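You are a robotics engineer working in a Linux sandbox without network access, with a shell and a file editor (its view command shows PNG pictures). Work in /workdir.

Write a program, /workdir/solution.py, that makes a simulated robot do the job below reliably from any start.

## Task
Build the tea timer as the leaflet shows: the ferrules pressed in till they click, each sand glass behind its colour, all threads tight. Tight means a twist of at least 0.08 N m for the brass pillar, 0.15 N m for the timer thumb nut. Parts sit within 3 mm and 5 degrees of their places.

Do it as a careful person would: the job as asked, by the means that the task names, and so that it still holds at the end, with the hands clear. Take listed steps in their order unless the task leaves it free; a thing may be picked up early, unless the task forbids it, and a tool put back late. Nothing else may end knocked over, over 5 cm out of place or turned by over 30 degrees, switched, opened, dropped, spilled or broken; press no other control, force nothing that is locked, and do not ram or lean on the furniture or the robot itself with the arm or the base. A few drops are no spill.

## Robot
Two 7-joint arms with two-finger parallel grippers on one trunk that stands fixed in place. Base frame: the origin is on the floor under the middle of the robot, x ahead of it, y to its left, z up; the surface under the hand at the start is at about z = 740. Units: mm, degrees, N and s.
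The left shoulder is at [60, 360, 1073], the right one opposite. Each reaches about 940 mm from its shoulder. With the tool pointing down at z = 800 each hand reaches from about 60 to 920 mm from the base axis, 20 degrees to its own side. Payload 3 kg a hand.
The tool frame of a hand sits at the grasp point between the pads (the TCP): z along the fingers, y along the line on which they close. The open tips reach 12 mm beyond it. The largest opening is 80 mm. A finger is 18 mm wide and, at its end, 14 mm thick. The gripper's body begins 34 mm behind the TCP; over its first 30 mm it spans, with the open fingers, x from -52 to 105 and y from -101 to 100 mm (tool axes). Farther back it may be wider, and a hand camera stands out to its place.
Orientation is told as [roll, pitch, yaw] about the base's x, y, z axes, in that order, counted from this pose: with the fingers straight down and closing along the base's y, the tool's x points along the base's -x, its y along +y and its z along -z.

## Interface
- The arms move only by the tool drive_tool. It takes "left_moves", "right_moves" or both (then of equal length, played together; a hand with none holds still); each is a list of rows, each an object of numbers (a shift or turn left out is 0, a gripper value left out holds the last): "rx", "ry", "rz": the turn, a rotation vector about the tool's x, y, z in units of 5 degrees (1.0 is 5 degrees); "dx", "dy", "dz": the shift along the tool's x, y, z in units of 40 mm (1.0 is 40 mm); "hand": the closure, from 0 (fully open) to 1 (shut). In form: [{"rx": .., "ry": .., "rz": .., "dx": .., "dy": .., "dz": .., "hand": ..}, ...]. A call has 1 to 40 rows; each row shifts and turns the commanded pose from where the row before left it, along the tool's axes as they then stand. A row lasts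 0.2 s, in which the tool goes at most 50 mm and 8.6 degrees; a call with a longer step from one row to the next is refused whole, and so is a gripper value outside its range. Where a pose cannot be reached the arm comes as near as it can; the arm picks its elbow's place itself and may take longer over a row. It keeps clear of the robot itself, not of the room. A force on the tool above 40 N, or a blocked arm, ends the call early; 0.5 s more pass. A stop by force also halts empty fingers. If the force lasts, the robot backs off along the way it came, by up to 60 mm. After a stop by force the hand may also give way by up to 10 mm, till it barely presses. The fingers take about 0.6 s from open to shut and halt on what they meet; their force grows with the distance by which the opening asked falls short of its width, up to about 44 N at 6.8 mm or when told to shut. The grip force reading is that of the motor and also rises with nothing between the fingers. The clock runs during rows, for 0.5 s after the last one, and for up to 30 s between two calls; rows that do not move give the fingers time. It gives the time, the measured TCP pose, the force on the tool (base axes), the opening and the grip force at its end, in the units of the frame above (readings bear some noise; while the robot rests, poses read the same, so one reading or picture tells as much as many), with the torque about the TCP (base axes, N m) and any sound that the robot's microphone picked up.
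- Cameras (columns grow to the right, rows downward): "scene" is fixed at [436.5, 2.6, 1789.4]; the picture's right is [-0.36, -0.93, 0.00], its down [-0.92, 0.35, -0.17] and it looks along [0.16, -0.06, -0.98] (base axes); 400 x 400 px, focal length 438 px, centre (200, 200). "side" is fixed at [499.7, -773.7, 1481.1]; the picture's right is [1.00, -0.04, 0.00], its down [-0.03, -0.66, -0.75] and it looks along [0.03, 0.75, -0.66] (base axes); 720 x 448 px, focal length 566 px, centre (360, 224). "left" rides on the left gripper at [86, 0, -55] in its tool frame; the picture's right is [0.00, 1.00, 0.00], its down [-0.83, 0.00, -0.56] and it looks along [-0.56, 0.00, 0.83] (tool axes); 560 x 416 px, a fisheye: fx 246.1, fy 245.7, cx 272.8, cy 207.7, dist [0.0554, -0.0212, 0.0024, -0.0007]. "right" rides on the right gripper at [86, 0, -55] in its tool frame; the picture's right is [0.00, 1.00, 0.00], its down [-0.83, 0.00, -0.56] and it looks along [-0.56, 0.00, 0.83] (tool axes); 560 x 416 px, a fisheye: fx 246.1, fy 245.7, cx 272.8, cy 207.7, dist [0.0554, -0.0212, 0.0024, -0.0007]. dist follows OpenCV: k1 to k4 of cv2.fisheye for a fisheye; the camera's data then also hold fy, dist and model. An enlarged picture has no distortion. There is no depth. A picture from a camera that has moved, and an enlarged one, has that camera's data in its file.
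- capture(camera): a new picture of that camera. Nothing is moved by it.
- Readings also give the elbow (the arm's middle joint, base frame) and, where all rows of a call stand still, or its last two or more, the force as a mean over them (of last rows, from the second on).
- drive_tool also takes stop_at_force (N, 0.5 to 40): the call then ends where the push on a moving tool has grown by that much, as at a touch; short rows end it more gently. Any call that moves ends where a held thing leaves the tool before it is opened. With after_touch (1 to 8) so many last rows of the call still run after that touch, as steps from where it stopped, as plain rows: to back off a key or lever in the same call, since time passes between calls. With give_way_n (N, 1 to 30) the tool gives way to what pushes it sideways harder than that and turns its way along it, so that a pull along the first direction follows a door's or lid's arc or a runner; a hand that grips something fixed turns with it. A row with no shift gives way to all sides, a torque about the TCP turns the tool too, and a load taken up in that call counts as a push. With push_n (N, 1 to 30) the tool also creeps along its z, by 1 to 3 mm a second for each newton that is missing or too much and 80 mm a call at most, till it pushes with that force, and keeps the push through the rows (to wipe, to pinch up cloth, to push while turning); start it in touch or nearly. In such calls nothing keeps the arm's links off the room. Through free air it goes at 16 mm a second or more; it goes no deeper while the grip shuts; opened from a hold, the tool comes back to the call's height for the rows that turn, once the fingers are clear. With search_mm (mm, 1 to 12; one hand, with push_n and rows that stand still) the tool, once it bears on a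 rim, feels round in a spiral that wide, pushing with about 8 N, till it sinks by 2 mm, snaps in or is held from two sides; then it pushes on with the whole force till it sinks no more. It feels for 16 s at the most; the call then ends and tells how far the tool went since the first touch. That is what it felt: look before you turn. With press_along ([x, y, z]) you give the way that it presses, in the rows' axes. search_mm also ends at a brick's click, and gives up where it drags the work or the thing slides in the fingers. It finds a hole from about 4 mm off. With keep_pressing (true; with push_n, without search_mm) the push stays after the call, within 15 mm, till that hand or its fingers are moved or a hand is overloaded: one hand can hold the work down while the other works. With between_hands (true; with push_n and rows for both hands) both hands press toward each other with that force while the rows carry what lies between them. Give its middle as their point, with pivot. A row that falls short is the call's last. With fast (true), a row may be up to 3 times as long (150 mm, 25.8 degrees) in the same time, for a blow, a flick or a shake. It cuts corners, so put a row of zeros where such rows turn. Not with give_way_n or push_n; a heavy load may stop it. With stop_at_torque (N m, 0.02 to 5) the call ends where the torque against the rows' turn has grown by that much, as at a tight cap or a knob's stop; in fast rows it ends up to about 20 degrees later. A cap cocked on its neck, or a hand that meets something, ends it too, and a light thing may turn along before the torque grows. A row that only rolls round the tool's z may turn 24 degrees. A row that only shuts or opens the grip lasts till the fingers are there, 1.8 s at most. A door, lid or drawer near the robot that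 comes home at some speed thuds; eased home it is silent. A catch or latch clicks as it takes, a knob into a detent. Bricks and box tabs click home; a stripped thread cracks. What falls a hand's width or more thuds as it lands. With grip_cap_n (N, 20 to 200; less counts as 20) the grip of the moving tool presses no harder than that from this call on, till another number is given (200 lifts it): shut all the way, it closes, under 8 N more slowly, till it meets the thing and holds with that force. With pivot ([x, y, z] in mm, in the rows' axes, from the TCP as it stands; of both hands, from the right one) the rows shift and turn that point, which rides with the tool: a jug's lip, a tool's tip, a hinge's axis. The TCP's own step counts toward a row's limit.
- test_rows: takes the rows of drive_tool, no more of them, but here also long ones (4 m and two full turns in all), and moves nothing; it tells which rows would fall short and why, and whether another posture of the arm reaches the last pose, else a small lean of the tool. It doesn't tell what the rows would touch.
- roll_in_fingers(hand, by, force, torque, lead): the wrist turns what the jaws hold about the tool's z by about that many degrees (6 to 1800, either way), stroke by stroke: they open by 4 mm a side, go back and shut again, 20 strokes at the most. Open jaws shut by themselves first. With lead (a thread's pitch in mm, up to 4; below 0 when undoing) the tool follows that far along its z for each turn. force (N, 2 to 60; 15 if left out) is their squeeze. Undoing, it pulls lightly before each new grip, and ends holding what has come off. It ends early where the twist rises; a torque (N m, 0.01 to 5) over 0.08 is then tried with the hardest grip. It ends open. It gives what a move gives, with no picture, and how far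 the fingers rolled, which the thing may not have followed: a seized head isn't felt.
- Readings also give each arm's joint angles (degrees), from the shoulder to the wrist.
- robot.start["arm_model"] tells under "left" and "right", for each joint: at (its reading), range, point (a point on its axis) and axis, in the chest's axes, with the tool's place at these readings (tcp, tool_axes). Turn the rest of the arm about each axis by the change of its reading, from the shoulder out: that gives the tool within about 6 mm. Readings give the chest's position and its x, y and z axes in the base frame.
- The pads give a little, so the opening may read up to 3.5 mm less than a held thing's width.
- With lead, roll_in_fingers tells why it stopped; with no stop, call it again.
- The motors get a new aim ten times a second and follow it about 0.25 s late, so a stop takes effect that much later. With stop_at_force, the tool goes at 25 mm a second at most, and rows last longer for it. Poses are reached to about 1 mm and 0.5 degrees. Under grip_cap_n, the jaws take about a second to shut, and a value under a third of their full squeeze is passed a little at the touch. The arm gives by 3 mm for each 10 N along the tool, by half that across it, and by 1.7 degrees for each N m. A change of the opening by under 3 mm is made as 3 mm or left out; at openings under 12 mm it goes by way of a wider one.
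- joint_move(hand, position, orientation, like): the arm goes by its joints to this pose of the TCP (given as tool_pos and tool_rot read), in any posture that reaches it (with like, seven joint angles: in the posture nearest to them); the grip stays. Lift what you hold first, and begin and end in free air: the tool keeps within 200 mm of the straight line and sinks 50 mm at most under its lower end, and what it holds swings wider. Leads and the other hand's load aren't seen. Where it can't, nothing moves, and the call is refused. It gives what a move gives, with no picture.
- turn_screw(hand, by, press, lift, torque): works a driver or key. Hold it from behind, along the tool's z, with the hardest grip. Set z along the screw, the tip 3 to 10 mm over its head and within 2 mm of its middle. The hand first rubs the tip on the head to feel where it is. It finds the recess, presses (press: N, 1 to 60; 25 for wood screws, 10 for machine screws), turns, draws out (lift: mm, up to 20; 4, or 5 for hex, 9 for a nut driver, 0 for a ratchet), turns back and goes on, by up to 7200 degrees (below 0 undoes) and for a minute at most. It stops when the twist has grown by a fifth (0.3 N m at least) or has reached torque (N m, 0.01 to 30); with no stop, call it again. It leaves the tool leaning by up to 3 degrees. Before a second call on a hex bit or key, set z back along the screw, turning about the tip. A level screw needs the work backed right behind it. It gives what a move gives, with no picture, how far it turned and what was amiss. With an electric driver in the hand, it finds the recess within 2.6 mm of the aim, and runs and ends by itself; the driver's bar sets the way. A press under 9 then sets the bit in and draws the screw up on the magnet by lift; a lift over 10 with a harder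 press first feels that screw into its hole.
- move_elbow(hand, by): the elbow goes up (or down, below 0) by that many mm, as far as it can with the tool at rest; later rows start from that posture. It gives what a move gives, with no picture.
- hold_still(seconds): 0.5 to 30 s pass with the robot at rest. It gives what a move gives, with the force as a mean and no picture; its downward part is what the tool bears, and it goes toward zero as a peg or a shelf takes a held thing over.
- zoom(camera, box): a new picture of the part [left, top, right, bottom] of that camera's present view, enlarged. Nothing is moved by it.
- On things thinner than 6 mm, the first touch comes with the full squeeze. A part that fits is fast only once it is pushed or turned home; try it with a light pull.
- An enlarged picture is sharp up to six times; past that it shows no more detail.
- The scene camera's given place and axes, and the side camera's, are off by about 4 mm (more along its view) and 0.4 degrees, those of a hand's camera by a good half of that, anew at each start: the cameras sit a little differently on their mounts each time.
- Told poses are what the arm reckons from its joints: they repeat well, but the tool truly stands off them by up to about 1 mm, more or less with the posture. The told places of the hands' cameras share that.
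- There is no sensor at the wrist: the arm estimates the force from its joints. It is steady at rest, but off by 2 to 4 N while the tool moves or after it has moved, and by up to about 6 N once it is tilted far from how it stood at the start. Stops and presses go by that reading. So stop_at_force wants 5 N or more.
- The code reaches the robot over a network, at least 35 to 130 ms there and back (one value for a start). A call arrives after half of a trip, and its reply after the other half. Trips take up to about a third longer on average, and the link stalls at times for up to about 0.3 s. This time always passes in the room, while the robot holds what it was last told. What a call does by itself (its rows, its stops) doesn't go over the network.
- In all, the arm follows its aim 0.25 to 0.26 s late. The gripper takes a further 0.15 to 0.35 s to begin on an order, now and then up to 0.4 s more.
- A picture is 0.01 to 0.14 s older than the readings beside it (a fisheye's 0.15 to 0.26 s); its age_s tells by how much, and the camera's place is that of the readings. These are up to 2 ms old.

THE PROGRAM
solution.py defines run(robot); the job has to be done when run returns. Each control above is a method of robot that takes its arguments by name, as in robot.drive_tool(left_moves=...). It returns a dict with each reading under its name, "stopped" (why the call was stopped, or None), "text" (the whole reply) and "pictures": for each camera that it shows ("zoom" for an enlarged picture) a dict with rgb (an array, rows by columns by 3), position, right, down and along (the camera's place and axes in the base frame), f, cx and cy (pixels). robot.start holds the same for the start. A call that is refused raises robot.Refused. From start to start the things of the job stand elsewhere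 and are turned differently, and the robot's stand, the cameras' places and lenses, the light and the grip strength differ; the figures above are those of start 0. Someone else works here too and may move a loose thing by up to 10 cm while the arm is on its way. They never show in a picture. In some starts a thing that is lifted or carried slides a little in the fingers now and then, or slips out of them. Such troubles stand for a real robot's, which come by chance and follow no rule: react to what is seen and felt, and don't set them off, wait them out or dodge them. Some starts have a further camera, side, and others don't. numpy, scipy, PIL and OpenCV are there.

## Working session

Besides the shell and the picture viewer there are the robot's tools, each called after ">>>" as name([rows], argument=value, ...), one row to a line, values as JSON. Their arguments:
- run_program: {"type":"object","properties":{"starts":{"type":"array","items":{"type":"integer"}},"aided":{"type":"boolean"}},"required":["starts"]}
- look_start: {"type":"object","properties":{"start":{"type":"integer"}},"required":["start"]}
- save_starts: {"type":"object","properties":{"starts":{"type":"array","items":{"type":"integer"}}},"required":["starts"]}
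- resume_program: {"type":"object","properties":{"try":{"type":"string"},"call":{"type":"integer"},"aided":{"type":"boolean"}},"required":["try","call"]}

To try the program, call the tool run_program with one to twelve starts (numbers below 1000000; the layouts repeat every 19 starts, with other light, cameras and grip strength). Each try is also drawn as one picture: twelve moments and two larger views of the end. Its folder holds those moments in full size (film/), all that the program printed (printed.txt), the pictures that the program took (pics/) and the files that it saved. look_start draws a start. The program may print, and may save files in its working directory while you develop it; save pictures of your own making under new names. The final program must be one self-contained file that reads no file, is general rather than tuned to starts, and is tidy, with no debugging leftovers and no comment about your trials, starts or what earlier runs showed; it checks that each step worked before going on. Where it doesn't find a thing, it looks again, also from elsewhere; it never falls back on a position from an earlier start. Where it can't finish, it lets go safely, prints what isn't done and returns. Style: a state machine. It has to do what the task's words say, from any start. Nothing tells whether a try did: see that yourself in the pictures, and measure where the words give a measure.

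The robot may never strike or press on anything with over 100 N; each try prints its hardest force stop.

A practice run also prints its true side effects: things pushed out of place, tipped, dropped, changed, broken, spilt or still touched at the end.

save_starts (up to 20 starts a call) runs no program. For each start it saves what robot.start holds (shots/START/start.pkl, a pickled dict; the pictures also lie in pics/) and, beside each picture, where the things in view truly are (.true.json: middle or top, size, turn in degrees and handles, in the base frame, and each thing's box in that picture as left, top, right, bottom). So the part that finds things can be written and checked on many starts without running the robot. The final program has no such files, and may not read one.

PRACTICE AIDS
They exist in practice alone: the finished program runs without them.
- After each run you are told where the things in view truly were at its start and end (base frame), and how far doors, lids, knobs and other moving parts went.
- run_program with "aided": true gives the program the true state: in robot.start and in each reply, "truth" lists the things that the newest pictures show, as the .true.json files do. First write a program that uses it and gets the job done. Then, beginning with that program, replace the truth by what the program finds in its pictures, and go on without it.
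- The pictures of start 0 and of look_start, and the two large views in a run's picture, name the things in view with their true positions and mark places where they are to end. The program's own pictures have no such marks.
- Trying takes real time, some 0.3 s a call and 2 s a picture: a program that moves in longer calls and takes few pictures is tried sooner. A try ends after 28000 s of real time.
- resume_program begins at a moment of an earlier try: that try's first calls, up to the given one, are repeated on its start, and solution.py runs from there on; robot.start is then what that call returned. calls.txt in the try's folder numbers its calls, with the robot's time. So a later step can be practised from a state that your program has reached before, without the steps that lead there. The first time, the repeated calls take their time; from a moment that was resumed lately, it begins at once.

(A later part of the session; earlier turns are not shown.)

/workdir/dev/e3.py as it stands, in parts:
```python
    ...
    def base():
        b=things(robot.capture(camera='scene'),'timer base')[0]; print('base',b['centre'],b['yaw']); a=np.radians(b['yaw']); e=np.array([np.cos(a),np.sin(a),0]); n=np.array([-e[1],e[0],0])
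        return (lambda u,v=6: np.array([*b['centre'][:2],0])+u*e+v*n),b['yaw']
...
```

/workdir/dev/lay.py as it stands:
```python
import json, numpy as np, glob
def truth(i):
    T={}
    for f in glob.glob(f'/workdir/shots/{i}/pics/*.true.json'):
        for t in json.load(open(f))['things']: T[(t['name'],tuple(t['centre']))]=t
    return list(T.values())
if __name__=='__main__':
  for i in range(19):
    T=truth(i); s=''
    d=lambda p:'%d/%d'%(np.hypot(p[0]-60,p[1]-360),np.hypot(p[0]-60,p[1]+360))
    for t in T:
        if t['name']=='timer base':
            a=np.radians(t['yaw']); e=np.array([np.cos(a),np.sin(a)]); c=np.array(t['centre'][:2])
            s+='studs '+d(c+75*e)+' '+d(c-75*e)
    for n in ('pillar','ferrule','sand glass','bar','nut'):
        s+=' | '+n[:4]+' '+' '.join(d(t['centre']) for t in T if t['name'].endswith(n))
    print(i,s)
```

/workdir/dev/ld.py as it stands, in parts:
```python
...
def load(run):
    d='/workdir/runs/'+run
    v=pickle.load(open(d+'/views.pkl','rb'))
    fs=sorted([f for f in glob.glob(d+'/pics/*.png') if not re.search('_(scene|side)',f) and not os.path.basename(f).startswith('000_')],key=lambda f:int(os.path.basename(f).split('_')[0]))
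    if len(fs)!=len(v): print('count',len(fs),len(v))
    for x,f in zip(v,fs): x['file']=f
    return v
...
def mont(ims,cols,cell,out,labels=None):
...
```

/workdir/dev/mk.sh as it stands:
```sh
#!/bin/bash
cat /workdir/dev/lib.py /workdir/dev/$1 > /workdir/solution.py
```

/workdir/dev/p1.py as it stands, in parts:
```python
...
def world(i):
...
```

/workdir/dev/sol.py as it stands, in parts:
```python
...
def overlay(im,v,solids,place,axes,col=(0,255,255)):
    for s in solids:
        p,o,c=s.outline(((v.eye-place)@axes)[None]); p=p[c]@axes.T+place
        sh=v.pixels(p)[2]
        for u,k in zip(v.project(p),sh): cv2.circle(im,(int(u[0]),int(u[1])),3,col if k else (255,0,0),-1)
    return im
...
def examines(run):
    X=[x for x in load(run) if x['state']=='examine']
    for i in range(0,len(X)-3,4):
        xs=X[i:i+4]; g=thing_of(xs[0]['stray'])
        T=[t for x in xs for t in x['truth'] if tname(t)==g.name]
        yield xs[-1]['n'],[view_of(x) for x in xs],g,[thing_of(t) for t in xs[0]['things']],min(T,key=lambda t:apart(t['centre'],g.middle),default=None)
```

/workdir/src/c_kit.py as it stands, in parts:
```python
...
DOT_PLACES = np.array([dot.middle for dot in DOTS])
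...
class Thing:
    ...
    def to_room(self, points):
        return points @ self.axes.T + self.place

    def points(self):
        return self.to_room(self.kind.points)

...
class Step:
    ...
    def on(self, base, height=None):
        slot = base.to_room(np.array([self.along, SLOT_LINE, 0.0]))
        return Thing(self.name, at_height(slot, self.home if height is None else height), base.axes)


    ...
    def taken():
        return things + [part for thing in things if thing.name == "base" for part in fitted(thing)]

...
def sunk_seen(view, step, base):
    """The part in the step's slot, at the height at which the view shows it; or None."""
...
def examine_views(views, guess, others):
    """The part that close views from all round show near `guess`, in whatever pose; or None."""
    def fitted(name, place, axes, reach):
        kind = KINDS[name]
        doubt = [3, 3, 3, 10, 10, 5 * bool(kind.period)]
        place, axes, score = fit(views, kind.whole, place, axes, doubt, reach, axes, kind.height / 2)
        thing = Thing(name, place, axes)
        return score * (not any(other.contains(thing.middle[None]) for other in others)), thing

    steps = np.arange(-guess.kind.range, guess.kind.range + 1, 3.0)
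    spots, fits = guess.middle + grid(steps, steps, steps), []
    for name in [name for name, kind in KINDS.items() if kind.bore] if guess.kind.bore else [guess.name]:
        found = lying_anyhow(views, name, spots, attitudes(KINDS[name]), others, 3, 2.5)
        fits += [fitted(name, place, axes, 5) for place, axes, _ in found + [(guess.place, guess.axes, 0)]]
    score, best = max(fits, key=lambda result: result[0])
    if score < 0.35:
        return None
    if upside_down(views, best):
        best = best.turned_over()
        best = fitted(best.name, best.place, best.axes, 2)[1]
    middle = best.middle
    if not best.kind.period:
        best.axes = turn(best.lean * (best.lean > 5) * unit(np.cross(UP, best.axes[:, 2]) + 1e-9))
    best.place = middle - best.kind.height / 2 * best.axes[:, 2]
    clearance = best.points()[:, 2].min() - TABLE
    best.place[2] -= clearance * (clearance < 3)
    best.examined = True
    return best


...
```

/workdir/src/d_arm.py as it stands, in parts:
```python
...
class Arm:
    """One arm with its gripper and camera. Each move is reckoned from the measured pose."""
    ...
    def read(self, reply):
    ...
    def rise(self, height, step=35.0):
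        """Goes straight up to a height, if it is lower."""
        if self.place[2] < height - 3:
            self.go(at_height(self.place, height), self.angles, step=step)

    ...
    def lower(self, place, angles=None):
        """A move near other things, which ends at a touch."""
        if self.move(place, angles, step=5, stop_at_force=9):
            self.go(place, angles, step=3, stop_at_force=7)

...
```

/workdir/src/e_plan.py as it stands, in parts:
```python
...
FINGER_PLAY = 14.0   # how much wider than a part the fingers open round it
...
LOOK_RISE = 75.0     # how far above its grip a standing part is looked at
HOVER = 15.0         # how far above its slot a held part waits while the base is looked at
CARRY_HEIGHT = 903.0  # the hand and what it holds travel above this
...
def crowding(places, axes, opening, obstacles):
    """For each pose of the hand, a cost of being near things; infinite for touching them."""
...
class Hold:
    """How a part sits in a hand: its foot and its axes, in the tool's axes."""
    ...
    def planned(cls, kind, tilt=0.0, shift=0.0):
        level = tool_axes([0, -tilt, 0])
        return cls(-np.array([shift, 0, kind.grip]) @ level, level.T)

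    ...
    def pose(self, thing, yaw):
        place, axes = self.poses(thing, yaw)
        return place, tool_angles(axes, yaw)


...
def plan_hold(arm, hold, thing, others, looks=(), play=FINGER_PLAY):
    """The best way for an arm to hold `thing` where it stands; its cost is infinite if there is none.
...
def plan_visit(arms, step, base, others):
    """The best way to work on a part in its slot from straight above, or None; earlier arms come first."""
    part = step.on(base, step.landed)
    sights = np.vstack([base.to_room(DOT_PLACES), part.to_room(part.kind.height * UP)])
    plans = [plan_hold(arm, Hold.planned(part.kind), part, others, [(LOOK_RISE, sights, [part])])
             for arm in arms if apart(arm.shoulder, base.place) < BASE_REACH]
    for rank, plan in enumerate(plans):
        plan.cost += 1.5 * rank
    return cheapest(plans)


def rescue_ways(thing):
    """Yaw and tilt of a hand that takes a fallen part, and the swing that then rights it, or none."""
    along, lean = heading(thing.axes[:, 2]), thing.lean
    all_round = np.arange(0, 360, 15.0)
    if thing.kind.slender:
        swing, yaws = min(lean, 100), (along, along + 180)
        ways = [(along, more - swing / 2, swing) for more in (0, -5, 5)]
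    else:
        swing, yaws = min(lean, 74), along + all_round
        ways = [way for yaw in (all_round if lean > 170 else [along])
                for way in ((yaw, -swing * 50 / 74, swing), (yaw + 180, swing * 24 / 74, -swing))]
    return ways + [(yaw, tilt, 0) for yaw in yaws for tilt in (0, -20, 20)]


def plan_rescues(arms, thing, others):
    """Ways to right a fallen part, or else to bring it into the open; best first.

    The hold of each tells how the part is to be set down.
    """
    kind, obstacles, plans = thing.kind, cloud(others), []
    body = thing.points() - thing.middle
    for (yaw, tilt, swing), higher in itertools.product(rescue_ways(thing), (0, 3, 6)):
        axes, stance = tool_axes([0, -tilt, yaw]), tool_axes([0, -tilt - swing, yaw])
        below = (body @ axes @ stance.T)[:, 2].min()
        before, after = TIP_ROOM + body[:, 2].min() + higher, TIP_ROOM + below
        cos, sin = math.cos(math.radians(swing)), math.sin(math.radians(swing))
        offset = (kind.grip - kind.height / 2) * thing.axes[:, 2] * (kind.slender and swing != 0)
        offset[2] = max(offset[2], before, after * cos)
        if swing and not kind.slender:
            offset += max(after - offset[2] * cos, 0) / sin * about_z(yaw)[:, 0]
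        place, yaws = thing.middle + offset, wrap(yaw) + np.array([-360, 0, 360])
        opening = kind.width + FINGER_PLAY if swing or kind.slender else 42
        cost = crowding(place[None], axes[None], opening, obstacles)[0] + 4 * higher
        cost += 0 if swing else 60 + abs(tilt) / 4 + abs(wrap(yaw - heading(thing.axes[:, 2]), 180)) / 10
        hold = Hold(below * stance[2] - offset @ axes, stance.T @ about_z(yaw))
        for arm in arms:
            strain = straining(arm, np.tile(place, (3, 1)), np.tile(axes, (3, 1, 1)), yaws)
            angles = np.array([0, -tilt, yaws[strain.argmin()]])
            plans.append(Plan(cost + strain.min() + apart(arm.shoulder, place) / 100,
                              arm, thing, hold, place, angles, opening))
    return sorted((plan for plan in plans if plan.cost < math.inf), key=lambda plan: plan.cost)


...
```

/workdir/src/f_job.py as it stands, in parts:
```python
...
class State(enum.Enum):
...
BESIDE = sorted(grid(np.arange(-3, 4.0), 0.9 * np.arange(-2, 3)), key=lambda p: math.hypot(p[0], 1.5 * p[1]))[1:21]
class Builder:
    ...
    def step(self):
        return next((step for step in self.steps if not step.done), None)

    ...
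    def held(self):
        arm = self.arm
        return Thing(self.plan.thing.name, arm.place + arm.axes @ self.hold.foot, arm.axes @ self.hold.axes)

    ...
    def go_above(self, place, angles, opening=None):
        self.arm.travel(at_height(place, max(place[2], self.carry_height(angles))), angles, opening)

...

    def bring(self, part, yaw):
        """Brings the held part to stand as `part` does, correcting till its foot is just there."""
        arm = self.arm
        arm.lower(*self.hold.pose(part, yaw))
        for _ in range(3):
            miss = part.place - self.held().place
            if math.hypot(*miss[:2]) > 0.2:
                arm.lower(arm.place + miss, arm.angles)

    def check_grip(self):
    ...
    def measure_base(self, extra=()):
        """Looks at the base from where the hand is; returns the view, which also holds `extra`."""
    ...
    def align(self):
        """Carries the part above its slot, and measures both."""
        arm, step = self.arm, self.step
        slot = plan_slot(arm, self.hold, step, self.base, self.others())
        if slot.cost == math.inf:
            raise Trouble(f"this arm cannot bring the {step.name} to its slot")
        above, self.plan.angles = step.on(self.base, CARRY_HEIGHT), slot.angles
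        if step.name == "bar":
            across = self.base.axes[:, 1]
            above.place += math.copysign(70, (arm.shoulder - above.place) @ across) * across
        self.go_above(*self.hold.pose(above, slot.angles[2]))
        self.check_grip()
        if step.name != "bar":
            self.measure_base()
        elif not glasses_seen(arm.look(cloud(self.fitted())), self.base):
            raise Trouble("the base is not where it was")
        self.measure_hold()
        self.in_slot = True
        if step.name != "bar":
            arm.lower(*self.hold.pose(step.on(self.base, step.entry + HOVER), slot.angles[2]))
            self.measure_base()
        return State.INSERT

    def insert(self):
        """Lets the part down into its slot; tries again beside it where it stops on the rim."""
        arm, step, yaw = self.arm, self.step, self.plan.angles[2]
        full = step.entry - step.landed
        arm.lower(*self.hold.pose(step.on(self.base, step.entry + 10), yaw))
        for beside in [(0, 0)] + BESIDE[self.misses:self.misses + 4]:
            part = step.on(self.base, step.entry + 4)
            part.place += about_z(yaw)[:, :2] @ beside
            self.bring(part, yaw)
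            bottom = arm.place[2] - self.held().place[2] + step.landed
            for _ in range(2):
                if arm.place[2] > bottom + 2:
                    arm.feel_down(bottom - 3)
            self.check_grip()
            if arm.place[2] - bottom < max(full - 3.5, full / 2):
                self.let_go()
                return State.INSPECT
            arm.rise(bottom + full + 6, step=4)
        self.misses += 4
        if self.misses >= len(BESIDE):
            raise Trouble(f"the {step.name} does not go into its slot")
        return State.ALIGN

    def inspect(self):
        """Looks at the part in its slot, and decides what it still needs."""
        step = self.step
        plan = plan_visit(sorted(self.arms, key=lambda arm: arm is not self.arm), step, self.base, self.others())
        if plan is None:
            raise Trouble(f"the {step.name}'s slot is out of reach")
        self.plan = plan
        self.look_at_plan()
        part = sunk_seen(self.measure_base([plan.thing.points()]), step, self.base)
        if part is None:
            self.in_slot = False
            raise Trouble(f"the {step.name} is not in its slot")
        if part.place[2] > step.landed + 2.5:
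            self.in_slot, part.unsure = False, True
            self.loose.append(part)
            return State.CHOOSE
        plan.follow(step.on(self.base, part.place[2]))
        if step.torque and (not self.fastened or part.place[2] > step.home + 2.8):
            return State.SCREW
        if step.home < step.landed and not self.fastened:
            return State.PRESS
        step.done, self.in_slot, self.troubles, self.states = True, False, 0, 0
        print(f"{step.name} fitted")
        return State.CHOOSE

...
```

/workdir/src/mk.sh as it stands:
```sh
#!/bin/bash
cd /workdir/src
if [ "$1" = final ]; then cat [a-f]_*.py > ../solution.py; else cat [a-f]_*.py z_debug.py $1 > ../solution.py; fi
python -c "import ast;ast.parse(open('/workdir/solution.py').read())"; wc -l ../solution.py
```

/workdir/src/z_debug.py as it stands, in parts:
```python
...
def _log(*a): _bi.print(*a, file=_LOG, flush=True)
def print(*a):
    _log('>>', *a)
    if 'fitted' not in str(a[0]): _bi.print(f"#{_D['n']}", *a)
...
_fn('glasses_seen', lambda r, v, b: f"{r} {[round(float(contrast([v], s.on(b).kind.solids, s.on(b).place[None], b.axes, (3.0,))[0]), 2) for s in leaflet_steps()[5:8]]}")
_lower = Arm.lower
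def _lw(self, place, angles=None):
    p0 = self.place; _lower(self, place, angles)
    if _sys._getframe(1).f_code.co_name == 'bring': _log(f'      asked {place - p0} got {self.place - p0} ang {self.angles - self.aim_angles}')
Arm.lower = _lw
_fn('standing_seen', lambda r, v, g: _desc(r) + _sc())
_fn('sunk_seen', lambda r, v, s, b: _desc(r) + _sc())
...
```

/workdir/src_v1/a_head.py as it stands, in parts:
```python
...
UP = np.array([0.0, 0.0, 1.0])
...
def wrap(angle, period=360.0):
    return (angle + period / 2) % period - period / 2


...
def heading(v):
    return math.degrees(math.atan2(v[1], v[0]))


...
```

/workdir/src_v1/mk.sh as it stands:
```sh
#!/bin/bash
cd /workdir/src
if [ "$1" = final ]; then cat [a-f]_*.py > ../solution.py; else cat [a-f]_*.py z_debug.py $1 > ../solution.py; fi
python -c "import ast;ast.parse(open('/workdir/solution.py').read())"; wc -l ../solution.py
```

View /workdir/view/ex2.png

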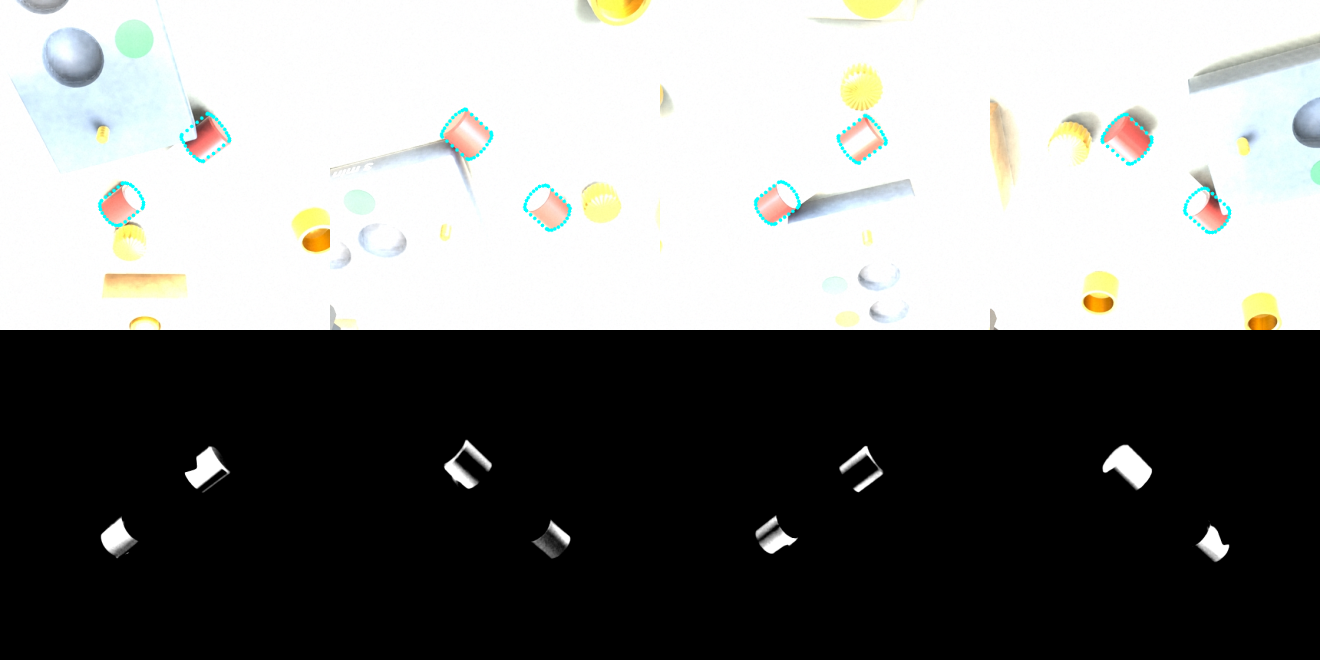

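```bash
cd /workdir/src; python - <<'E'
import re
def sub(f,a,b):
    s=open(f).read(); assert s.count(a)==1,(f,a,s.count(a)); open(f,'w').write(s.replace(a,b))
sub('f_job.py','''    def bring(self, part, yaw):
        """Brings the held part to stand as `part` does, correcting till its foot is just there."""
        arm = self.arm
        arm.lower(*self.hold.pose(part, yaw))
        for _ in range(3):
            miss = part.place - self.held().place
            if math.hypot(*miss[:2]) > 0.2:
                arm.lower(arm.place + miss, arm.angles)
''','''    def bring(self, part, yaw):
        """Brings the held part down to stand as `part` does; the second move makes up for the first one's error."""
        arm = self.arm
        place, angles = self.hold.pose(part, yaw)
        arm.lower(place + 5.5 * UP, angles)
        arm.lower(arm.place + part.place - self.held().place, arm.angles)
''')
sub('f_job.py','''        if step.name != "bar":
            arm.lower(*self.hold.pose(step.on(self.base, step.entry + HOVER), slot.angles[2]))
            self.measure_base()
        return State.INSERT
''','''        if step.name == "bar":
            self.go_above(*self.hold.pose(step.on(self.base, CARRY_HEIGHT), slot.angles[2]))
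        arm.lower(*self.hold.pose(step.on(self.base, step.entry + HOVER), slot.angles[2]))
        if step.name != "bar":
            self.measure_base()
        return State.INSERT
''')
sub('f_job.py','''        arm.lower(*self.hold.pose(step.on(self.base, step.entry + 10), yaw))
        for beside in [(0, 0)] + BESIDE[self.misses:self.misses + 4]:
            part = step.on(self.base, step.entry + 4)
''','''        for beside in [(0, 0)] + BESIDE[self.misses:self.misses + 4]:
            part = step.on(self.base, step.entry + 3.5)
''')
sub('f_job.py','''            arm.rise(bottom + full + 6, step=4)
''','''            arm.rise(bottom + full + HOVER, step=4)
''')
sub('f_job.py','''        part = sunk_seen(self.measure_base([plan.thing.points()]), step, self.base)
''','''        part = sunk_seen(self.measure_base([step.on(self.base).points()]), step, self.base)
''')
sub('e_plan.py','''    sights = np.vstack([base.to_room(DOT_PLACES), part.to_room(part.kind.height * UP)])
    plans = [plan_hold(arm, Hold.planned(part.kind), part, others, [(LOOK_RISE, sights, [part])])
''','''    top = part.to_room(part.kind.height * UP)
    sights = np.vstack([base.to_room(DOT_PLACES), top])
    handle = Thing("nut", top, part.axes) if part.kind.period else part  # the bar is only looked at, from any side
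    plans = [plan_hold(arm, Hold.planned(handle.kind), handle, others, [(LOOK_RISE, sights, [part])])
''')
sub('c_kit.py','''    if score < 0.35:
        return None
    if upside_down''','''    if score < (0.25 if guess.kind.slender else 0.35):
        return None
    if upside_down''')
sub('e_plan.py','''    """Yaw and tilt of a hand that takes a fallen part, and the swing that then rights it, or none."""
    along, lean = heading(thing.axes[:, 2]), thing.lean
    all_round = np.arange(0, 360, 15.0)
    if thing.kind.slender:
        swing, yaws = min(lean, 100), (along, along + 180)
        ways = [(along, more - swing / 2, swing) for more in (0, -5, 5)]
    else:
        swing, yaws = min(lean, 74), along + all_round
        ways = [way for yaw in (all_round if lean > 170 else [along])
                for way in ((yaw, -swing * 50 / 74, swing), (yaw + 180, swing * 24 / 74, -swing))]
    return ways + [(yaw, tilt, 0) for yaw in yaws for tilt in (0, -20, 20)]
''','''    """Yaw and tilt of a hand that takes a fallen part, the swing that then rights it (or none), and how far
    along the part from its middle it is taken."""
    kind, along, lean = thing.kind, heading(thing.axes[:, 2]), thing.lean
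    all_round = np.arange(0, 360, 15.0)
    if kind.slender:
        swing, yaws, shifts = min(lean, 100), (along, along + 180), (0, -18, 18, -36, 36)
        ways = [(along, more - swing / 2, swing, kind.grip - kind.height / 2) for more in (0, -5, 5)]
    else:
        swing, yaws, shifts = min(lean, 74), along + all_round, (0,)
        ways = [way for yaw in (all_round if lean > 170 else [along])
                for way in ((yaw, -swing * 50 / 74, swing, 0), (yaw + 180, swing * 24 / 74, -swing, 0))]
    return ways + list(itertools.product(yaws, (0, -20, 20, -35, 35), [0], shifts))
''')
sub('e_plan.py','''    for (yaw, tilt, swing), higher in itertools.product(rescue_ways(thing), (0, 3, 6)):
''','''    for (yaw, tilt, swing, shift), higher, play in itertools.product(rescue_ways(thing), (0, 3, 6), (FINGER_PLAY, 6)):
''')
sub('e_plan.py','''        offset = (kind.grip - kind.height / 2) * thing.axes[:, 2] * (kind.slender and swing != 0)
        offset[2] = max(offset[2], before, after * cos)
''','''        offset = shift * thing.axes[:, 2]
        offset[2] = max(offset[2], before, after * cos) if swing else max(offset[2] + higher, before)
''')
sub('e_plan.py','''        opening = kind.width + FINGER_PLAY if swing or kind.slender else 42
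        cost = crowding(place[None], axes[None], opening, obstacles)[0] + 4 * higher
        cost += 0 if swing else 60 + abs(tilt) / 4 + abs(wrap(yaw - heading(thing.axes[:, 2]), 180)) / 10
''','''        opening = np.ptp(body @ axes[:, 1]) + play
        cost = crowding(place[None], axes[None], opening, obstacles)[0] + 4 * higher + 2 * (FINGER_PLAY - play)
        if not swing:
            cost += 60 + abs(tilt) / 4 + abs(shift) / 5 + abs(wrap(yaw - heading(thing.axes[:, 2]), 180)) / 10
''')
sub('z_debug.py','''_lower = Arm.lower
def _lw(self, place, angles=None):
    p0 = self.place; _lower(self, place, angles)
    if _sys._getframe(1).f_code.co_name == 'bring': _log(f'      asked {place - p0} got {self.place - p0} ang {self.angles - self.aim_angles}')
Arm.lower = _lw
''','')
E
cd /workdir; cat > dev/r1.py <<'E'
exec(open('/workdir/dev/p1.py').read().split("if __name__")[0])
for run,n0,i in (('017_start20',565,20),('017_start7',851,7)):
    arms=world(i%19)[0]
    for n,views,g,others,T in examines(run):
        if n!=n0: continue
        r=examine_views(views,g,others); t0=time.time()
        P=plan_rescues(arms,r,others); print(run,len(P),time.time()-t0)
        for p in P[:4]: print('  ',p.arm.side,round(p.cost),p.place,p.angles,round(p.opening,1))
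E
python dev/r1.py
```

```text
017_start20 0 0.30043935775756836
017_start7 30 0.32476043701171875
   left 91 [624.41 205.93 757.5 ] [ 0.    0.   31.11] 26.0
   left 91 [624.41 205.93 757.5 ] [   0.      0.   -148.89] 26.0
   left 97 [624.41 205.93 757.5 ] [ 0.   20.   31.11] 26.0
   left 97 [624.41 205.93 757.5 ] [   0.    -20.   -148.89] 26.0
```

```bash
cd /workdir; cat > dev/r2.py <<'E'
exec(open('/workdir/dev/p1.py').read().split("if __name__")[0])
for n,views,g,others,T in examines('017_start20'):
    if n!=565: continue
    r=examine_views(views,g,others)
    for t in others: print(t.name,t.place,round(t.yaw))
    ims=[overlay(rgb(x),v,r.kind.whole,r.place,r.axes) for x,v in zip([x for x in load('017_start20') if x['state']=='examine' and 550<x['n']<=565],views)]
    mont(ims,4,330,'ex2.png')
E
python dev/r2.py
```

```text
bar [750.59 -94.01 740.  ] 1
pillar [ 765.33 -318.83  750.  ] 0
ferrule [674.04 -28.59 740.  ] 0
ferrule [655.31 272.79 740.  ] 0
green glass [735.73  95.02 746.  ] 0
red glass [744.7  149.24 746.  ] 0
yellow glass [725.5  40.7 746. ] 0
nut [ 638.22 -168.43  740.  ] 0
board [ 763.88 -279.22  740.  ] 92
holder [735.31  94.99 740.  ] 80
ferrule [420.  60. 740.] 0
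nut [ 520. -260.  740.] 0
leaflet [ 960.2 -100.   873. ] 0
base [ 504.92 -101.9   740.  ] 0
```

View /workdir/view/ex2.png

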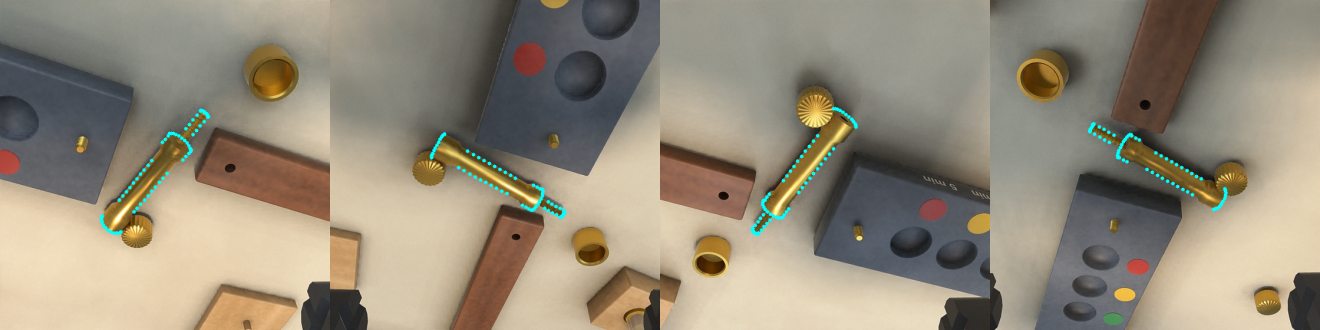

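```bash
cd /workdir; src/mk.sh; python dev/p1.py 2>&1 | cut -c1-150 | tail -22
```

```text
1743 ../solution.py
0 d[467, 675] leaf[950.  60.] p:r0 p:r0 f:r28 f:l12 f:l28 g:l1 y:l0 r:l0 b:r4 n:l2 n:r2 1.4s
1 d[515, 641] leaf[970. -80.] p:r0 p:r0 f:r28 f:r12 f:l29 g:l1 y:l1 r:l1 b:r4 n:r2 n:r3 1.2s
2 d[727, 805] leaf[990. -60.] p:r2 p:r0 f:r28 f:r12 f:r28 g:l9t22 y:l6t12 r:l2 b:r4 n:r5 n:l2 1.0s
3 d[606, 653] leaf[910.  80.] p:r0 p:r0 f:r28 f:r12 f:l29 g:l0 y:l0 r:l1 b:r4 n:r2 n:r2 1.2s
4 d[636, 794] leaf[ 900. -100.] p:r0 p:r0 f:r28 f:r12 f:r28 g:l2 y:r4t12 r:l9t12 b:r4 n:r2 n:r2 1.1s
5 d[736, 786] leaf[ 950. -180.] MOVE ('right', 94, array([-24., -36.]), -20.0, np.float64(6.0)) 5.1s
   p:r1 p:r0 f:r29 f:r12 f:l29 g:l9t12 y:l8t22 r:l3 b:r4 n:r3 n:l24t12 5.6s
6 d[722, 793] leaf[1000.  -80.] p:r0 p:r2 f:r28 f:r12 f:r20t-12 g:l6t12 y:l5 r:l3 b:r4 n:r2 n:r4 1.3s
7 d[718, 637] leaf[920.  80.] p:r2 p:l2 f:l28 f:l12 f:r28 g:l1 y:l0 r:l1 b:l4 n:l2 n:l2 1.2s
8 d[755, 645] leaf[990. 120.] p:r0 p:r7t12 f:l28 f:l12 f:l29 g:l0 y:l1 r:l1 b:l4 n:r2 n:l15t22 1.1s
9 d[593, 463] leaf[ 960. -100.] p:r0 p:r1 f:r28 f:l12 f:l28 g:l1 y:l0 r:l0 b:r4 n:r2 n:r2 1.1s
10 d[736, 711] leaf[990. -80.] p:r0 p:r4t12 f:r28 f:l12 f:l29 g:l1 y:l0 r:l1 b:r4 n:r2 n:r6t12 1.1s
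11 d[478, 598] leaf[890. -60.] p:r0 p:r0 f:r28 f:r12 f:l29 g:l1 y:l1 r:l1 b:r4 n:r2 n:r3 1.0s
12 d[691, 643] leaf[1030.   40.] p:r4 p:r5t12 f:l28 f:l12 f:l28 g:l1 y:l0 r:l0 b:r4 n:l2 n:r2 1.2s
13 d[751, 702] leaf[940.  60.] p:r0 p:r5t12 f:r28 f:r12 f:l30 g:l1 y:l0 r:l0 b:r4 n:r2 n:l2 1.2s
14 d[710, 749] leaf[950.   0.] p:r0 p:r3 f:r28 f:r12 f:l29 g:l1 y:l1 r:l1 b:r4 n:r2 n:r6 1.2s
15 d[567, 575] leaf[920.  40.] p:r0 p:r0 f:r28 f:r12 f:l29 g:l0 y:l1 r:l1 b:r4 n:r2 n:r2 1.4s
16 d[579, 678] leaf[920.  80.] p:r0 p:r0 f:l28 f:l12 f:r28 g:l1 y:l0 r:l1 b:r4 n:l2 n:l2 1.5s
17 d[775, 820] leaf[1050.   20.] MOVE ('right', 98, array([-84., -24.]), 0.0, np.float64(6.0)) 3.1s
   p:r1 p:r3 f:r29 f:l14 f:l28 g:l5t12 y:l7 r:l6t12 b:r4 n:r7 n:l2 3.4s
18 d[668, 849] leaf[ 980. -120.] p:r0 p:r0 f:r28 f:r12 f:r29 g:r4t12 y:r1 r:r8t12 b:r4 n:r2 n:r2 0.7s
```

>>> run_program(starts=[5,17,1,8,7,20], aided=true)

```text
start 5: the program ran to its end; ended at 1727 s after 834 calls; force stops 3, the hardest at 44 N; side effects: none; picture: runs/018_start5/film.png
truly, at the start (base frame, mm): timer base middle [729.0, -53.0, 756.0], turned -176.0 degrees; green sand glass middle [835.0, 159.0, 791.0], turned -67.0 degrees; yellow sand glass middle [856.0, 108.0, 791.0], turned -67.0 degrees; red sand glass middle [814.0, 210.0, 791.0], turned -67.0 degrees; walnut bar middle [505.0, -193.0, 747.0], turned 2.0 degrees; brass pillar middle [728.0, -207.0, 804.0], turned -51.0 degrees; timer thumb nut middle [583.0, -67.0, 748.0], turned -97.0 degrees; brass pillar middle [779.0, -269.0, 804.0], turned -51.0 degrees; timer thumb nut middle [543.0, -23.0, 748.0], turned 167.0 degrees; brass ferrule middle [644.0, 40.0, 749.0], turned -113.0 degrees; brass ferrule middle [609.0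, 105.0, 749.0], turned -87.0 degrees; brass ferrule middle [551.0, 248.0, 749.0], turned 74.0 degrees; pillar board middle [754.0, -238.0, 750.0], turned -51.0 degrees; glass holder middle [835.0, 159.0, 752.0], turned -67.0 degrees; leaflet middle [955.0, -191.0, 873.0], turned -88.0 degrees
truly, at the end (base frame, mm): timer base middle [707.0, -92.0, 756.0], turned 164.0 degrees; green sand glass middle [741.0, -107.0, 804.0], turned -74.0 degrees; yellow sand glass middle [705.0, -97.0, 804.0], turned -85.0 degrees; red sand glass middle [670.0, -87.0, 804.0], turned -58.0 degrees; walnut bar middle [706.0, -98.0, 852.0], turned -16.0 degrees; brass pillar middle [630.0, -75.0, 816.0], turned -24.0 degrees; timer thumb nut middle [583.0, -67.0, 748.0], turned -97.0 degrees; brass pillar middle [780.0, -120.0, 816.0], turned -12.0 degrees; timer thumb nut middle [780.0, -120.0, 867.0], turned 139.0 degrees; brass ferrule middle [705.0, -97.0, 764.0], turned 142.0 degrees; brass ferrule middle [741.0, -108.0, 764.0], turned 43.0 degrees; brass ferrule middle [670.0, -87.0, 764.0], turned 66.0 degrees
#408 grasp: the bar is not in the fingers
#509 grasp: the left arm was stopped: stopped in row 3 (left hand): the force on the tool changed by as much as was asked; the commanded pose now lies on the row's line, as far along as the tool got
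#541 grasp: the left arm was stopped: stopped in row 3 (left hand): the force on the tool changed by as much as was asked; the commanded pose now lies on the row's line, as far along as the tool got
#573 grasp: the left arm was stopped: stopped in row 3 (left hand): the force on the tool changed by as much as was asked; the commanded pose now lies on the row's line, as far along as the tool got
#605 grasp: the left arm was stopped: stopped in row 3 (left hand): the force on the tool changed by as much as was asked; the commanded pose now lies on the row's line, as far along as the tool got
#637 grasp: the left arm was stopped: stopped in row 3 (left hand): the force on the tool changed by as much as was asked; the commanded pose now lies on the row's line, as far along as the tool got
#669 grasp: the left arm was stopped: stopped in row 2 (left hand): the force on the tool changed by as much as was asked; the commanded pose now lies on the row's line, as far along as the tool got
#701 grasp: the left arm was stopped: stopped in row 3 (left hand): the force on the tool changed by as much as was asked; the commanded pose now lies on the row's line, as far along as the tool got
#733 grasp: the left arm was stopped: stopped in row 3 (left hand): the force on the tool changed by as much as was asked; the commanded pose now lies on the row's line, as far along as the tool got
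#765 grasp: the left arm was stopped: stopped in row 3 (left hand): the force on the tool changed by as much as was asked; the commanded pose now lies on the row's line, as far along as the tool got
#797 grasp: the left arm was stopped: stopped in row 3 (left hand): the force on the tool changed by as much as was asked; the commanded pose now lies on the row's line, as far along as the tool got
#829 grasp: the left arm was stopped: stopped in row 3 (left hand): the force on the tool changed by as much as was asked; the commanded pose now lies on the row's line, as far along as the tool got
#829 not done: nut
#834 END t=1727 undone 1 surveys 13 mem 246MB

start 17: the program ran to its end; ended at 1537 s after 652 calls; force stops 1, the hardest at 40 N; side effects: none; picture: runs/018_start17/film.png
truly, at the start (base frame, mm): timer base middle [770.0, -50.0, 756.0], turned -172.0 degrees; green sand glass middle [819.0, 131.0, 791.0], turned -114.0 degrees; yellow sand glass middle [796.0, 81.0, 791.0], turned -114.0 degrees; red sand glass middle [842.0, 181.0, 791.0], turned -114.0 degrees; walnut bar middle [552.0, -196.0, 747.0], turned 16.0 degrees; brass pillar middle [826.0, -222.0, 804.0], turned -114.0 degrees; timer thumb nut middle [701.0, 80.0, 748.0], turned 162.0 degrees; brass pillar middle [794.0, -295.0, 804.0], turned -114.0 degrees; timer thumb nut middle [548.0, -61.0, 748.0], turned 10.0 degrees; brass ferrule middle [564.0, 105.0, 749.0], turned -88.0 degrees; brass ferrule middle [662.0, 186.0, 749.0], turned -97.0 degrees; brass ferrule middle [585.0, 275.0, 749.0], turned -117.0 degrees; pillar board middle [810.0, -258.0, 750.0], turned -114.0 degrees; glass holder middle [819.0, 131.0, 752.0], turned -114.0 degrees
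truly, at the end (base frame, mm): timer base middle [684.0, -74.0, 756.0], turned -173.0 degrees; green sand glass middle [721.0, -75.0, 804.0], turned -152.0 degrees; yellow sand glass middle [685.0, -80.0, 804.0], turned -72.0 degrees; red sand glass middle [649.0, -85.0, 804.0], turned 113.0 degrees; walnut bar middle [686.0, -80.0, 852.0], turned 7.0 degrees; brass pillar middle [608.0, -90.0, 816.0], turned -61.0 degrees; timer thumb nut middle [762.0, -70.0, 867.0], turned 95.0 degrees; brass pillar middle [762.0, -70.0, 816.0], turned -93.0 degrees; timer thumb nut middle [607.0, -90.0, 867.0], turned -58.0 degrees; brass ferrule middle [722.0, -75.0, 764.0], turned -58.0 degrees; brass ferrule middle [648.0, -85.0, 764.0], turned -80.0 degrees; brass ferrule middle [685.0, -80.0, 764.0], turned -114.0 degrees
#193 grasp: the ferrule is not in the fingers
#586 grasp: the left arm was stopped: stopped in row 3 (left hand): the force on the tool changed by as much as was asked; the commanded pose now lies on the row's line, as far along as the tool got
#649 the tea timer is built
#652 END t=1537 undone 0 surveys 4 mem 245MB

start 1: the program ran to its end; ended at 1209 s after 451 calls; force stops 0; side effects: none; picture: runs/018_start1/film.png
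truly, at the start (base frame, mm): timer base middle [505.0, -101.0, 756.0], turned 0.0 degrees; green sand glass middle [734.0, 99.0, 791.0], turned -100.0 degrees; yellow sand glass middle [725.0, 45.0, 791.0], turned -100.0 degrees; red sand glass middle [743.0, 153.0, 791.0], turned -100.0 degrees; walnut bar middle [749.0, -89.0, 747.0], turned -178.0 degrees; brass pillar middle [763.0, -234.0, 804.0], turned -88.0 degrees; timer thumb nut middle [637.0, -164.0, 748.0], turned 90.0 degrees; brass pillar middle [766.0, -314.0, 804.0], turned -88.0 degrees; timer thumb nut middle [513.0, -310.0, 748.0], turned 158.0 degrees; brass ferrule middle [672.0, -24.0, 749.0], turned -133.0 degrees; brass ferrule middle [542.0, 140.0, 749.0], turned -169.0 degrees; brass ferrule middle [653.0, 276.0, 749.0], turned -87.0 degrees; glass holder middle [734.0, 99.0, 752.0], turned -100.0 degrees; pillar board middle [764.0, -274.0, 750.0], turned -88.0 degrees
truly, at the end (base frame, mm): timer base middle [505.0, -101.0, 756.0], turned -1.0 degrees; green sand glass middle [468.0, -95.0, 804.0], turned -27.0 degrees; yellow sand glass middle [505.0, -95.0, 804.0], turned -47.0 degrees; red sand glass middle [542.0, -96.0, 804.0], turned 108.0 degrees; walnut bar middle [504.0, -95.0, 852.0], turned 179.0 degrees; brass pillar middle [427.0, -94.0, 816.0], turned -78.0 degrees; timer thumb nut middle [583.0, -96.0, 867.0], turned 0.0 degrees; brass pillar middle [583.0, -96.0, 816.0], turned -72.0 degrees; timer thumb nut middle [427.0, -94.0, 867.0], turned 179.0 degrees; brass ferrule middle [505.0, -95.0, 764.0], turned -174.0 degrees; brass ferrule middle [468.0, -94.0, 764.0], turned 149.0 degrees; brass ferrule middle [542.0, -96.0, 764.0], turned 97.0 degrees
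#448 the tea timer is built
#451 END t=1209 undone 0 surveys 1 mem 229MB

start 8: the program ran to its end; ended at 298 s after 152 calls; force stops 0; side effects: timer pillar0 is still touched; picture: runs/018_start8/film.png
truly, at the start (base frame, mm): timer base middle [654.0, 107.0, 756.0], turned 2.0 degrees; green sand glass middle [739.0, 290.0, 791.0], turned -66.0 degrees; yellow sand glass middle [761.0, 240.0, 791.0], turned -66.0 degrees; red sand glass middle [717.0, 341.0, 791.0], turned -66.0 degrees; walnut bar middle [543.0, -144.0, 747.0], turned -72.0 degrees; brass pillar middle [758.0, -180.0, 804.0], turned -75.0 degrees; timer thumb nut middle [823.0, 40.0, 748.0], turned -120.0 degrees; brass pillar middle [778.0, -257.0, 804.0], turned -75.0 degrees; timer thumb nut middle [723.0, -53.0, 748.0], turned 69.0 degrees; brass ferrule middle [482.0, 145.0, 749.0], turned 80.0 degrees; brass ferrule middle [580.0, 256.0, 749.0], turned 2.0 degrees; brass ferrule middle [647.0, 208.0, 749.0], turned -99.0 degrees; glass holder middle [739.0, 290.0, 752.0], turned -66.0 degrees; caddy middle [500.0, -830.0, 775.0], turned 0.0 degrees
truly, at the end (base frame, mm): timer base middle [654.0, 107.0, 756.0], turned 2.0 degrees; green sand glass middle [739.0, 290.0, 791.0], turned -66.0 degrees; yellow sand glass middle [761.0, 240.0, 791.0], turned -66.0 degrees; red sand glass middle [717.0, 341.0, 791.0], turned -66.0 degrees; walnut bar middle [543.0, -144.0, 747.0], turned -72.0 degrees; brass pillar middle [419.0, 18.0, 794.0], turned -70.0 degrees; timer thumb nut middle [823.0, 40.0, 748.0], turned -120.0 degrees; brass pillar middle [779.0, -257.0, 804.0], turned -75.0 degrees; timer thumb nut middle [723.0, -53.0, 748.0],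 turned 69.0 degrees; brass ferrule middle [482.0, 145.0, 749.0], turned 80.0 degrees; brass ferrule middle [580.0, 256.0, 749.0], turned 2.0 degrees; brass ferrule middle [647.0, 208.0, 749.0], turned -99.0 degrees; glass holder middle [739.0, 290.0, 752.0], turned -66.0 degrees; pillar board middle [768.0, -218.0, 750.0], turned -75.0 degrees
#87 grasp: the pillar is not in the fingers
#92 recover: the right arm was stopped: stopped in row 3 (right hand): the force on the tool changed by as much as was asked; the commanded pose now lies on the row's line, as far along as the tool got
#98 recover: the right arm was stopped: stopped in row 3 (right hand): the force on the tool changed by as much as was asked; the commanded pose now lies on the row's line, as far along as the tool got
#104 recover: the right arm was stopped: stopped in row 3 (right hand): the force on the tool changed by as much as was asked; the commanded pose now lies on the row's line, as far along as the tool got
#110 recover: the right arm was stopped: stopped in row 3 (right hand): the force on the tool changed by as much as was asked; the commanded pose now lies on the row's line, as far along as the tool got
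#116 recover: the right arm was stopped: stopped in row 3 (right hand): the force on the tool changed by as much as was asked; the commanded pose now lies on the row's line, as far along as the tool got
#122 recover: the right arm was stopped: stopped in row 3 (right hand): the force on the tool changed by as much as was asked; the commanded pose now lies on the row's line, as far along as the tool got
#128 recover: the right arm was stopped: stopped in row 3 (right hand): the force on the tool changed by as much as was asked; the commanded pose now lies on the row's line, as far along as the tool got
#134 recover: the right arm was stopped: stopped in row 3 (right hand): the force on the tool changed by as much as was asked; the commanded pose now lies on the row's line, as far along as the tool got
#140 recover: the right arm was stopped: stopped in row 3 (right hand): the force on the tool changed by as much as was asked; the commanded pose now lies on the row's line, as far along as the tool got
#146 recover: the right arm was stopped: stopped in row 3 (right hand): the force on the tool changed by as much as was asked; the commanded pose now lies on the row's line, as far along as the tool got
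#146 not done: pillar, pillar, ferrule, ferrule, ferrule, green glass, yellow glass, red glass, bar, nut, nut
#152 finish: the right arm was stopped: stopped in row 3 (right hand): the force on the tool changed by as much as was asked; the commanded pose now lies on the row's line, as far along as the tool got
#152 END t=298 undone 11 surveys 1 mem 232MB

start 7: the program ran to its end; ended at 1733 s after 926 calls; force stops 2, the hardest at 41 N; side effects: none; picture: runs/018_start7/film.png
truly, at the start (base frame, mm): timer base middle [630.0, 76.0, 756.0], turned -86.0 degrees; green sand glass middle [661.0, 369.0, 791.0], turned -104.0 degrees; yellow sand glass middle [648.0, 315.0, 791.0], turned -104.0 degrees; red sand glass middle [674.0, 422.0, 791.0], turned -104.0 degrees; walnut bar middle [433.0, -17.0, 747.0], turned -16.0 degrees; brass pillar middle [751.0, 18.0, 804.0], turned -102.0 degrees; timer thumb nut middle [641.0, 246.0, 748.0], turned -75.0 degrees; brass pillar middle [734.0, -61.0, 804.0], turned -102.0 degrees; timer thumb nut middle [489.0, 101.0, 748.0], turned -17.0 degrees; brass ferrule middle [478.0, 161.0, 749.0], turned -46.0 degrees; brass ferrule middle [521.0, 265.0, 749.0], turned 124.0 degrees; brass ferrule middle [468.0, 358.0, 749.0], turned -89.0 degrees; pillar board middle [742.0, -21.0, 750.0], turned -102.0 degrees; leaflet middle [919.0, 50.0, 873.0], turned -91.0 degrees; glass holder middle [661.0, 369.0, 752.0], turned -104.0 degrees
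truly, at the end (base frame, mm): timer base middle [629.0, 76.0, 756.0], turned -85.0 degrees; green sand glass middle [631.0, 113.0, 804.0], turned -110.0 degrees; yellow sand glass middle [635.0, 76.0, 804.0], turned -154.0 degrees; red sand glass middle [638.0, 39.0, 804.0], turned -164.0 degrees; walnut bar middle [634.0, 76.0, 852.0], turned -85.0 degrees; brass pillar middle [641.0, -2.0, 816.0], turned -108.0 degrees; timer thumb nut middle [641.0, 246.0, 748.0], turned -75.0 degrees; brass pillar middle [628.0, 154.0, 816.0], turned -86.0 degrees; timer thumb nut middle [489.0, 101.0, 748.0], turned -17.0 degrees; brass ferrule middle [638.0, 39.0, 764.0], turned -123.0 degrees; brass ferrule middle [635.0, 76.0, 764.0], turned 9.0 degrees; brass ferrule middle [632.0, 113.0, 764.0], turned -129.0 degrees; caddy middle [450.0, -780.0, 775.0], turned 0.0 degrees; glass holder middle [661.0, 369.0, 752.0], turned -104.0 degrees; honey middle [420.0, -865.0, 768.0], turned -20.0 degrees
#196 grasp: the ferrule is not in the fingers
#289 grasp: the part slipped out of the right hand
#548 inspect: the bar is not in its slot
#584 examine: no bar lies where one was thought to be
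#620 examine: no bar lies where one was thought to be
#657 examine: no bar lies where one was thought to be
#693 examine: no nut lies where one was thought to be
#729 examine: no bar lies where one was thought to be
#778 examine: no bar lies where one was thought to be
#814 examine: no bar lies where one was thought to be
#850 examine: no bar lies where one was thought to be
#886 examine: no bar lies where one was thought to be
#922 examine: no bar lies where one was thought to be
#922 not done: bar, nut, nut
#926 END t=1733 undone 3 surveys 13 mem 280MB

start 20: the program ran to its end; ended at 1245 s after 464 calls; force stops 2, the hardest at 43 N; side effects: none; picture: runs/018_start20/film.png
truly, at the start (base frame, mm): timer base middle [505.0, -101.0, 756.0], turned 0.0 degrees; green sand glass middle [734.0, 99.0, 791.0], turned -100.0 degrees; yellow sand glass middle [725.0, 45.0, 791.0], turned -100.0 degrees; red sand glass middle [743.0, 153.0, 791.0], turned -100.0 degrees; walnut bar middle [749.0, -89.0, 747.0], turned -178.0 degrees; brass pillar middle [763.0, -234.0, 804.0], turned -88.0 degrees; timer thumb nut middle [637.0, -164.0, 748.0], turned 90.0 degrees; brass pillar middle [766.0, -314.0, 804.0], turned -88.0 degrees; timer thumb nut middle [513.0, -310.0, 748.0], turned 158.0 degrees; brass ferrule middle [672.0, -24.0, 749.0], turned -133.0 degrees; brass ferrule middle [542.0, 140.0, 749.0], turned -169.0 degrees; brass ferrule middle [653.0, 276.0, 749.0], turned -87.0 degrees; glass holder middle [734.0, 99.0, 752.0], turned -100.0 degrees; pillar board middle [764.0, -274.0, 750.0], turned -88.0 degrees
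truly, at the end (base frame, mm): timer base middle [505.0, -101.0, 756.0], turned -2.0 degrees; green sand glass middle [469.0, -93.0, 804.0], turned -27.0 degrees; yellow sand glass middle [505.0, -95.0, 804.0], turned -51.0 degrees; red sand glass middle [542.0, -97.0, 804.0], turned 110.0 degrees; walnut bar middle [505.0, -95.0, 852.0], turned 179.0 degrees; brass pillar middle [427.0, -93.0, 816.0], turned -71.0 degrees; timer thumb nut middle [583.0, -97.0, 867.0], turned 6.0 degrees; brass pillar middle [583.0, -97.0, 816.0], turned -69.0 degrees; timer thumb nut middle [427.0, -93.0, 867.0], turned 180.0 degrees; brass ferrule middle [505.0, -95.0, 764.0], turned -165.0 degrees; brass ferrule middle [468.0, -94.0, 764.0], turned 147.0 degrees; brass ferrule middle [542.0, -96.0, 764.0], turned 98.0 degrees
#461 the tea timer is built
#464 END t=1245 undone 0 surveys 1 mem 227MB
```

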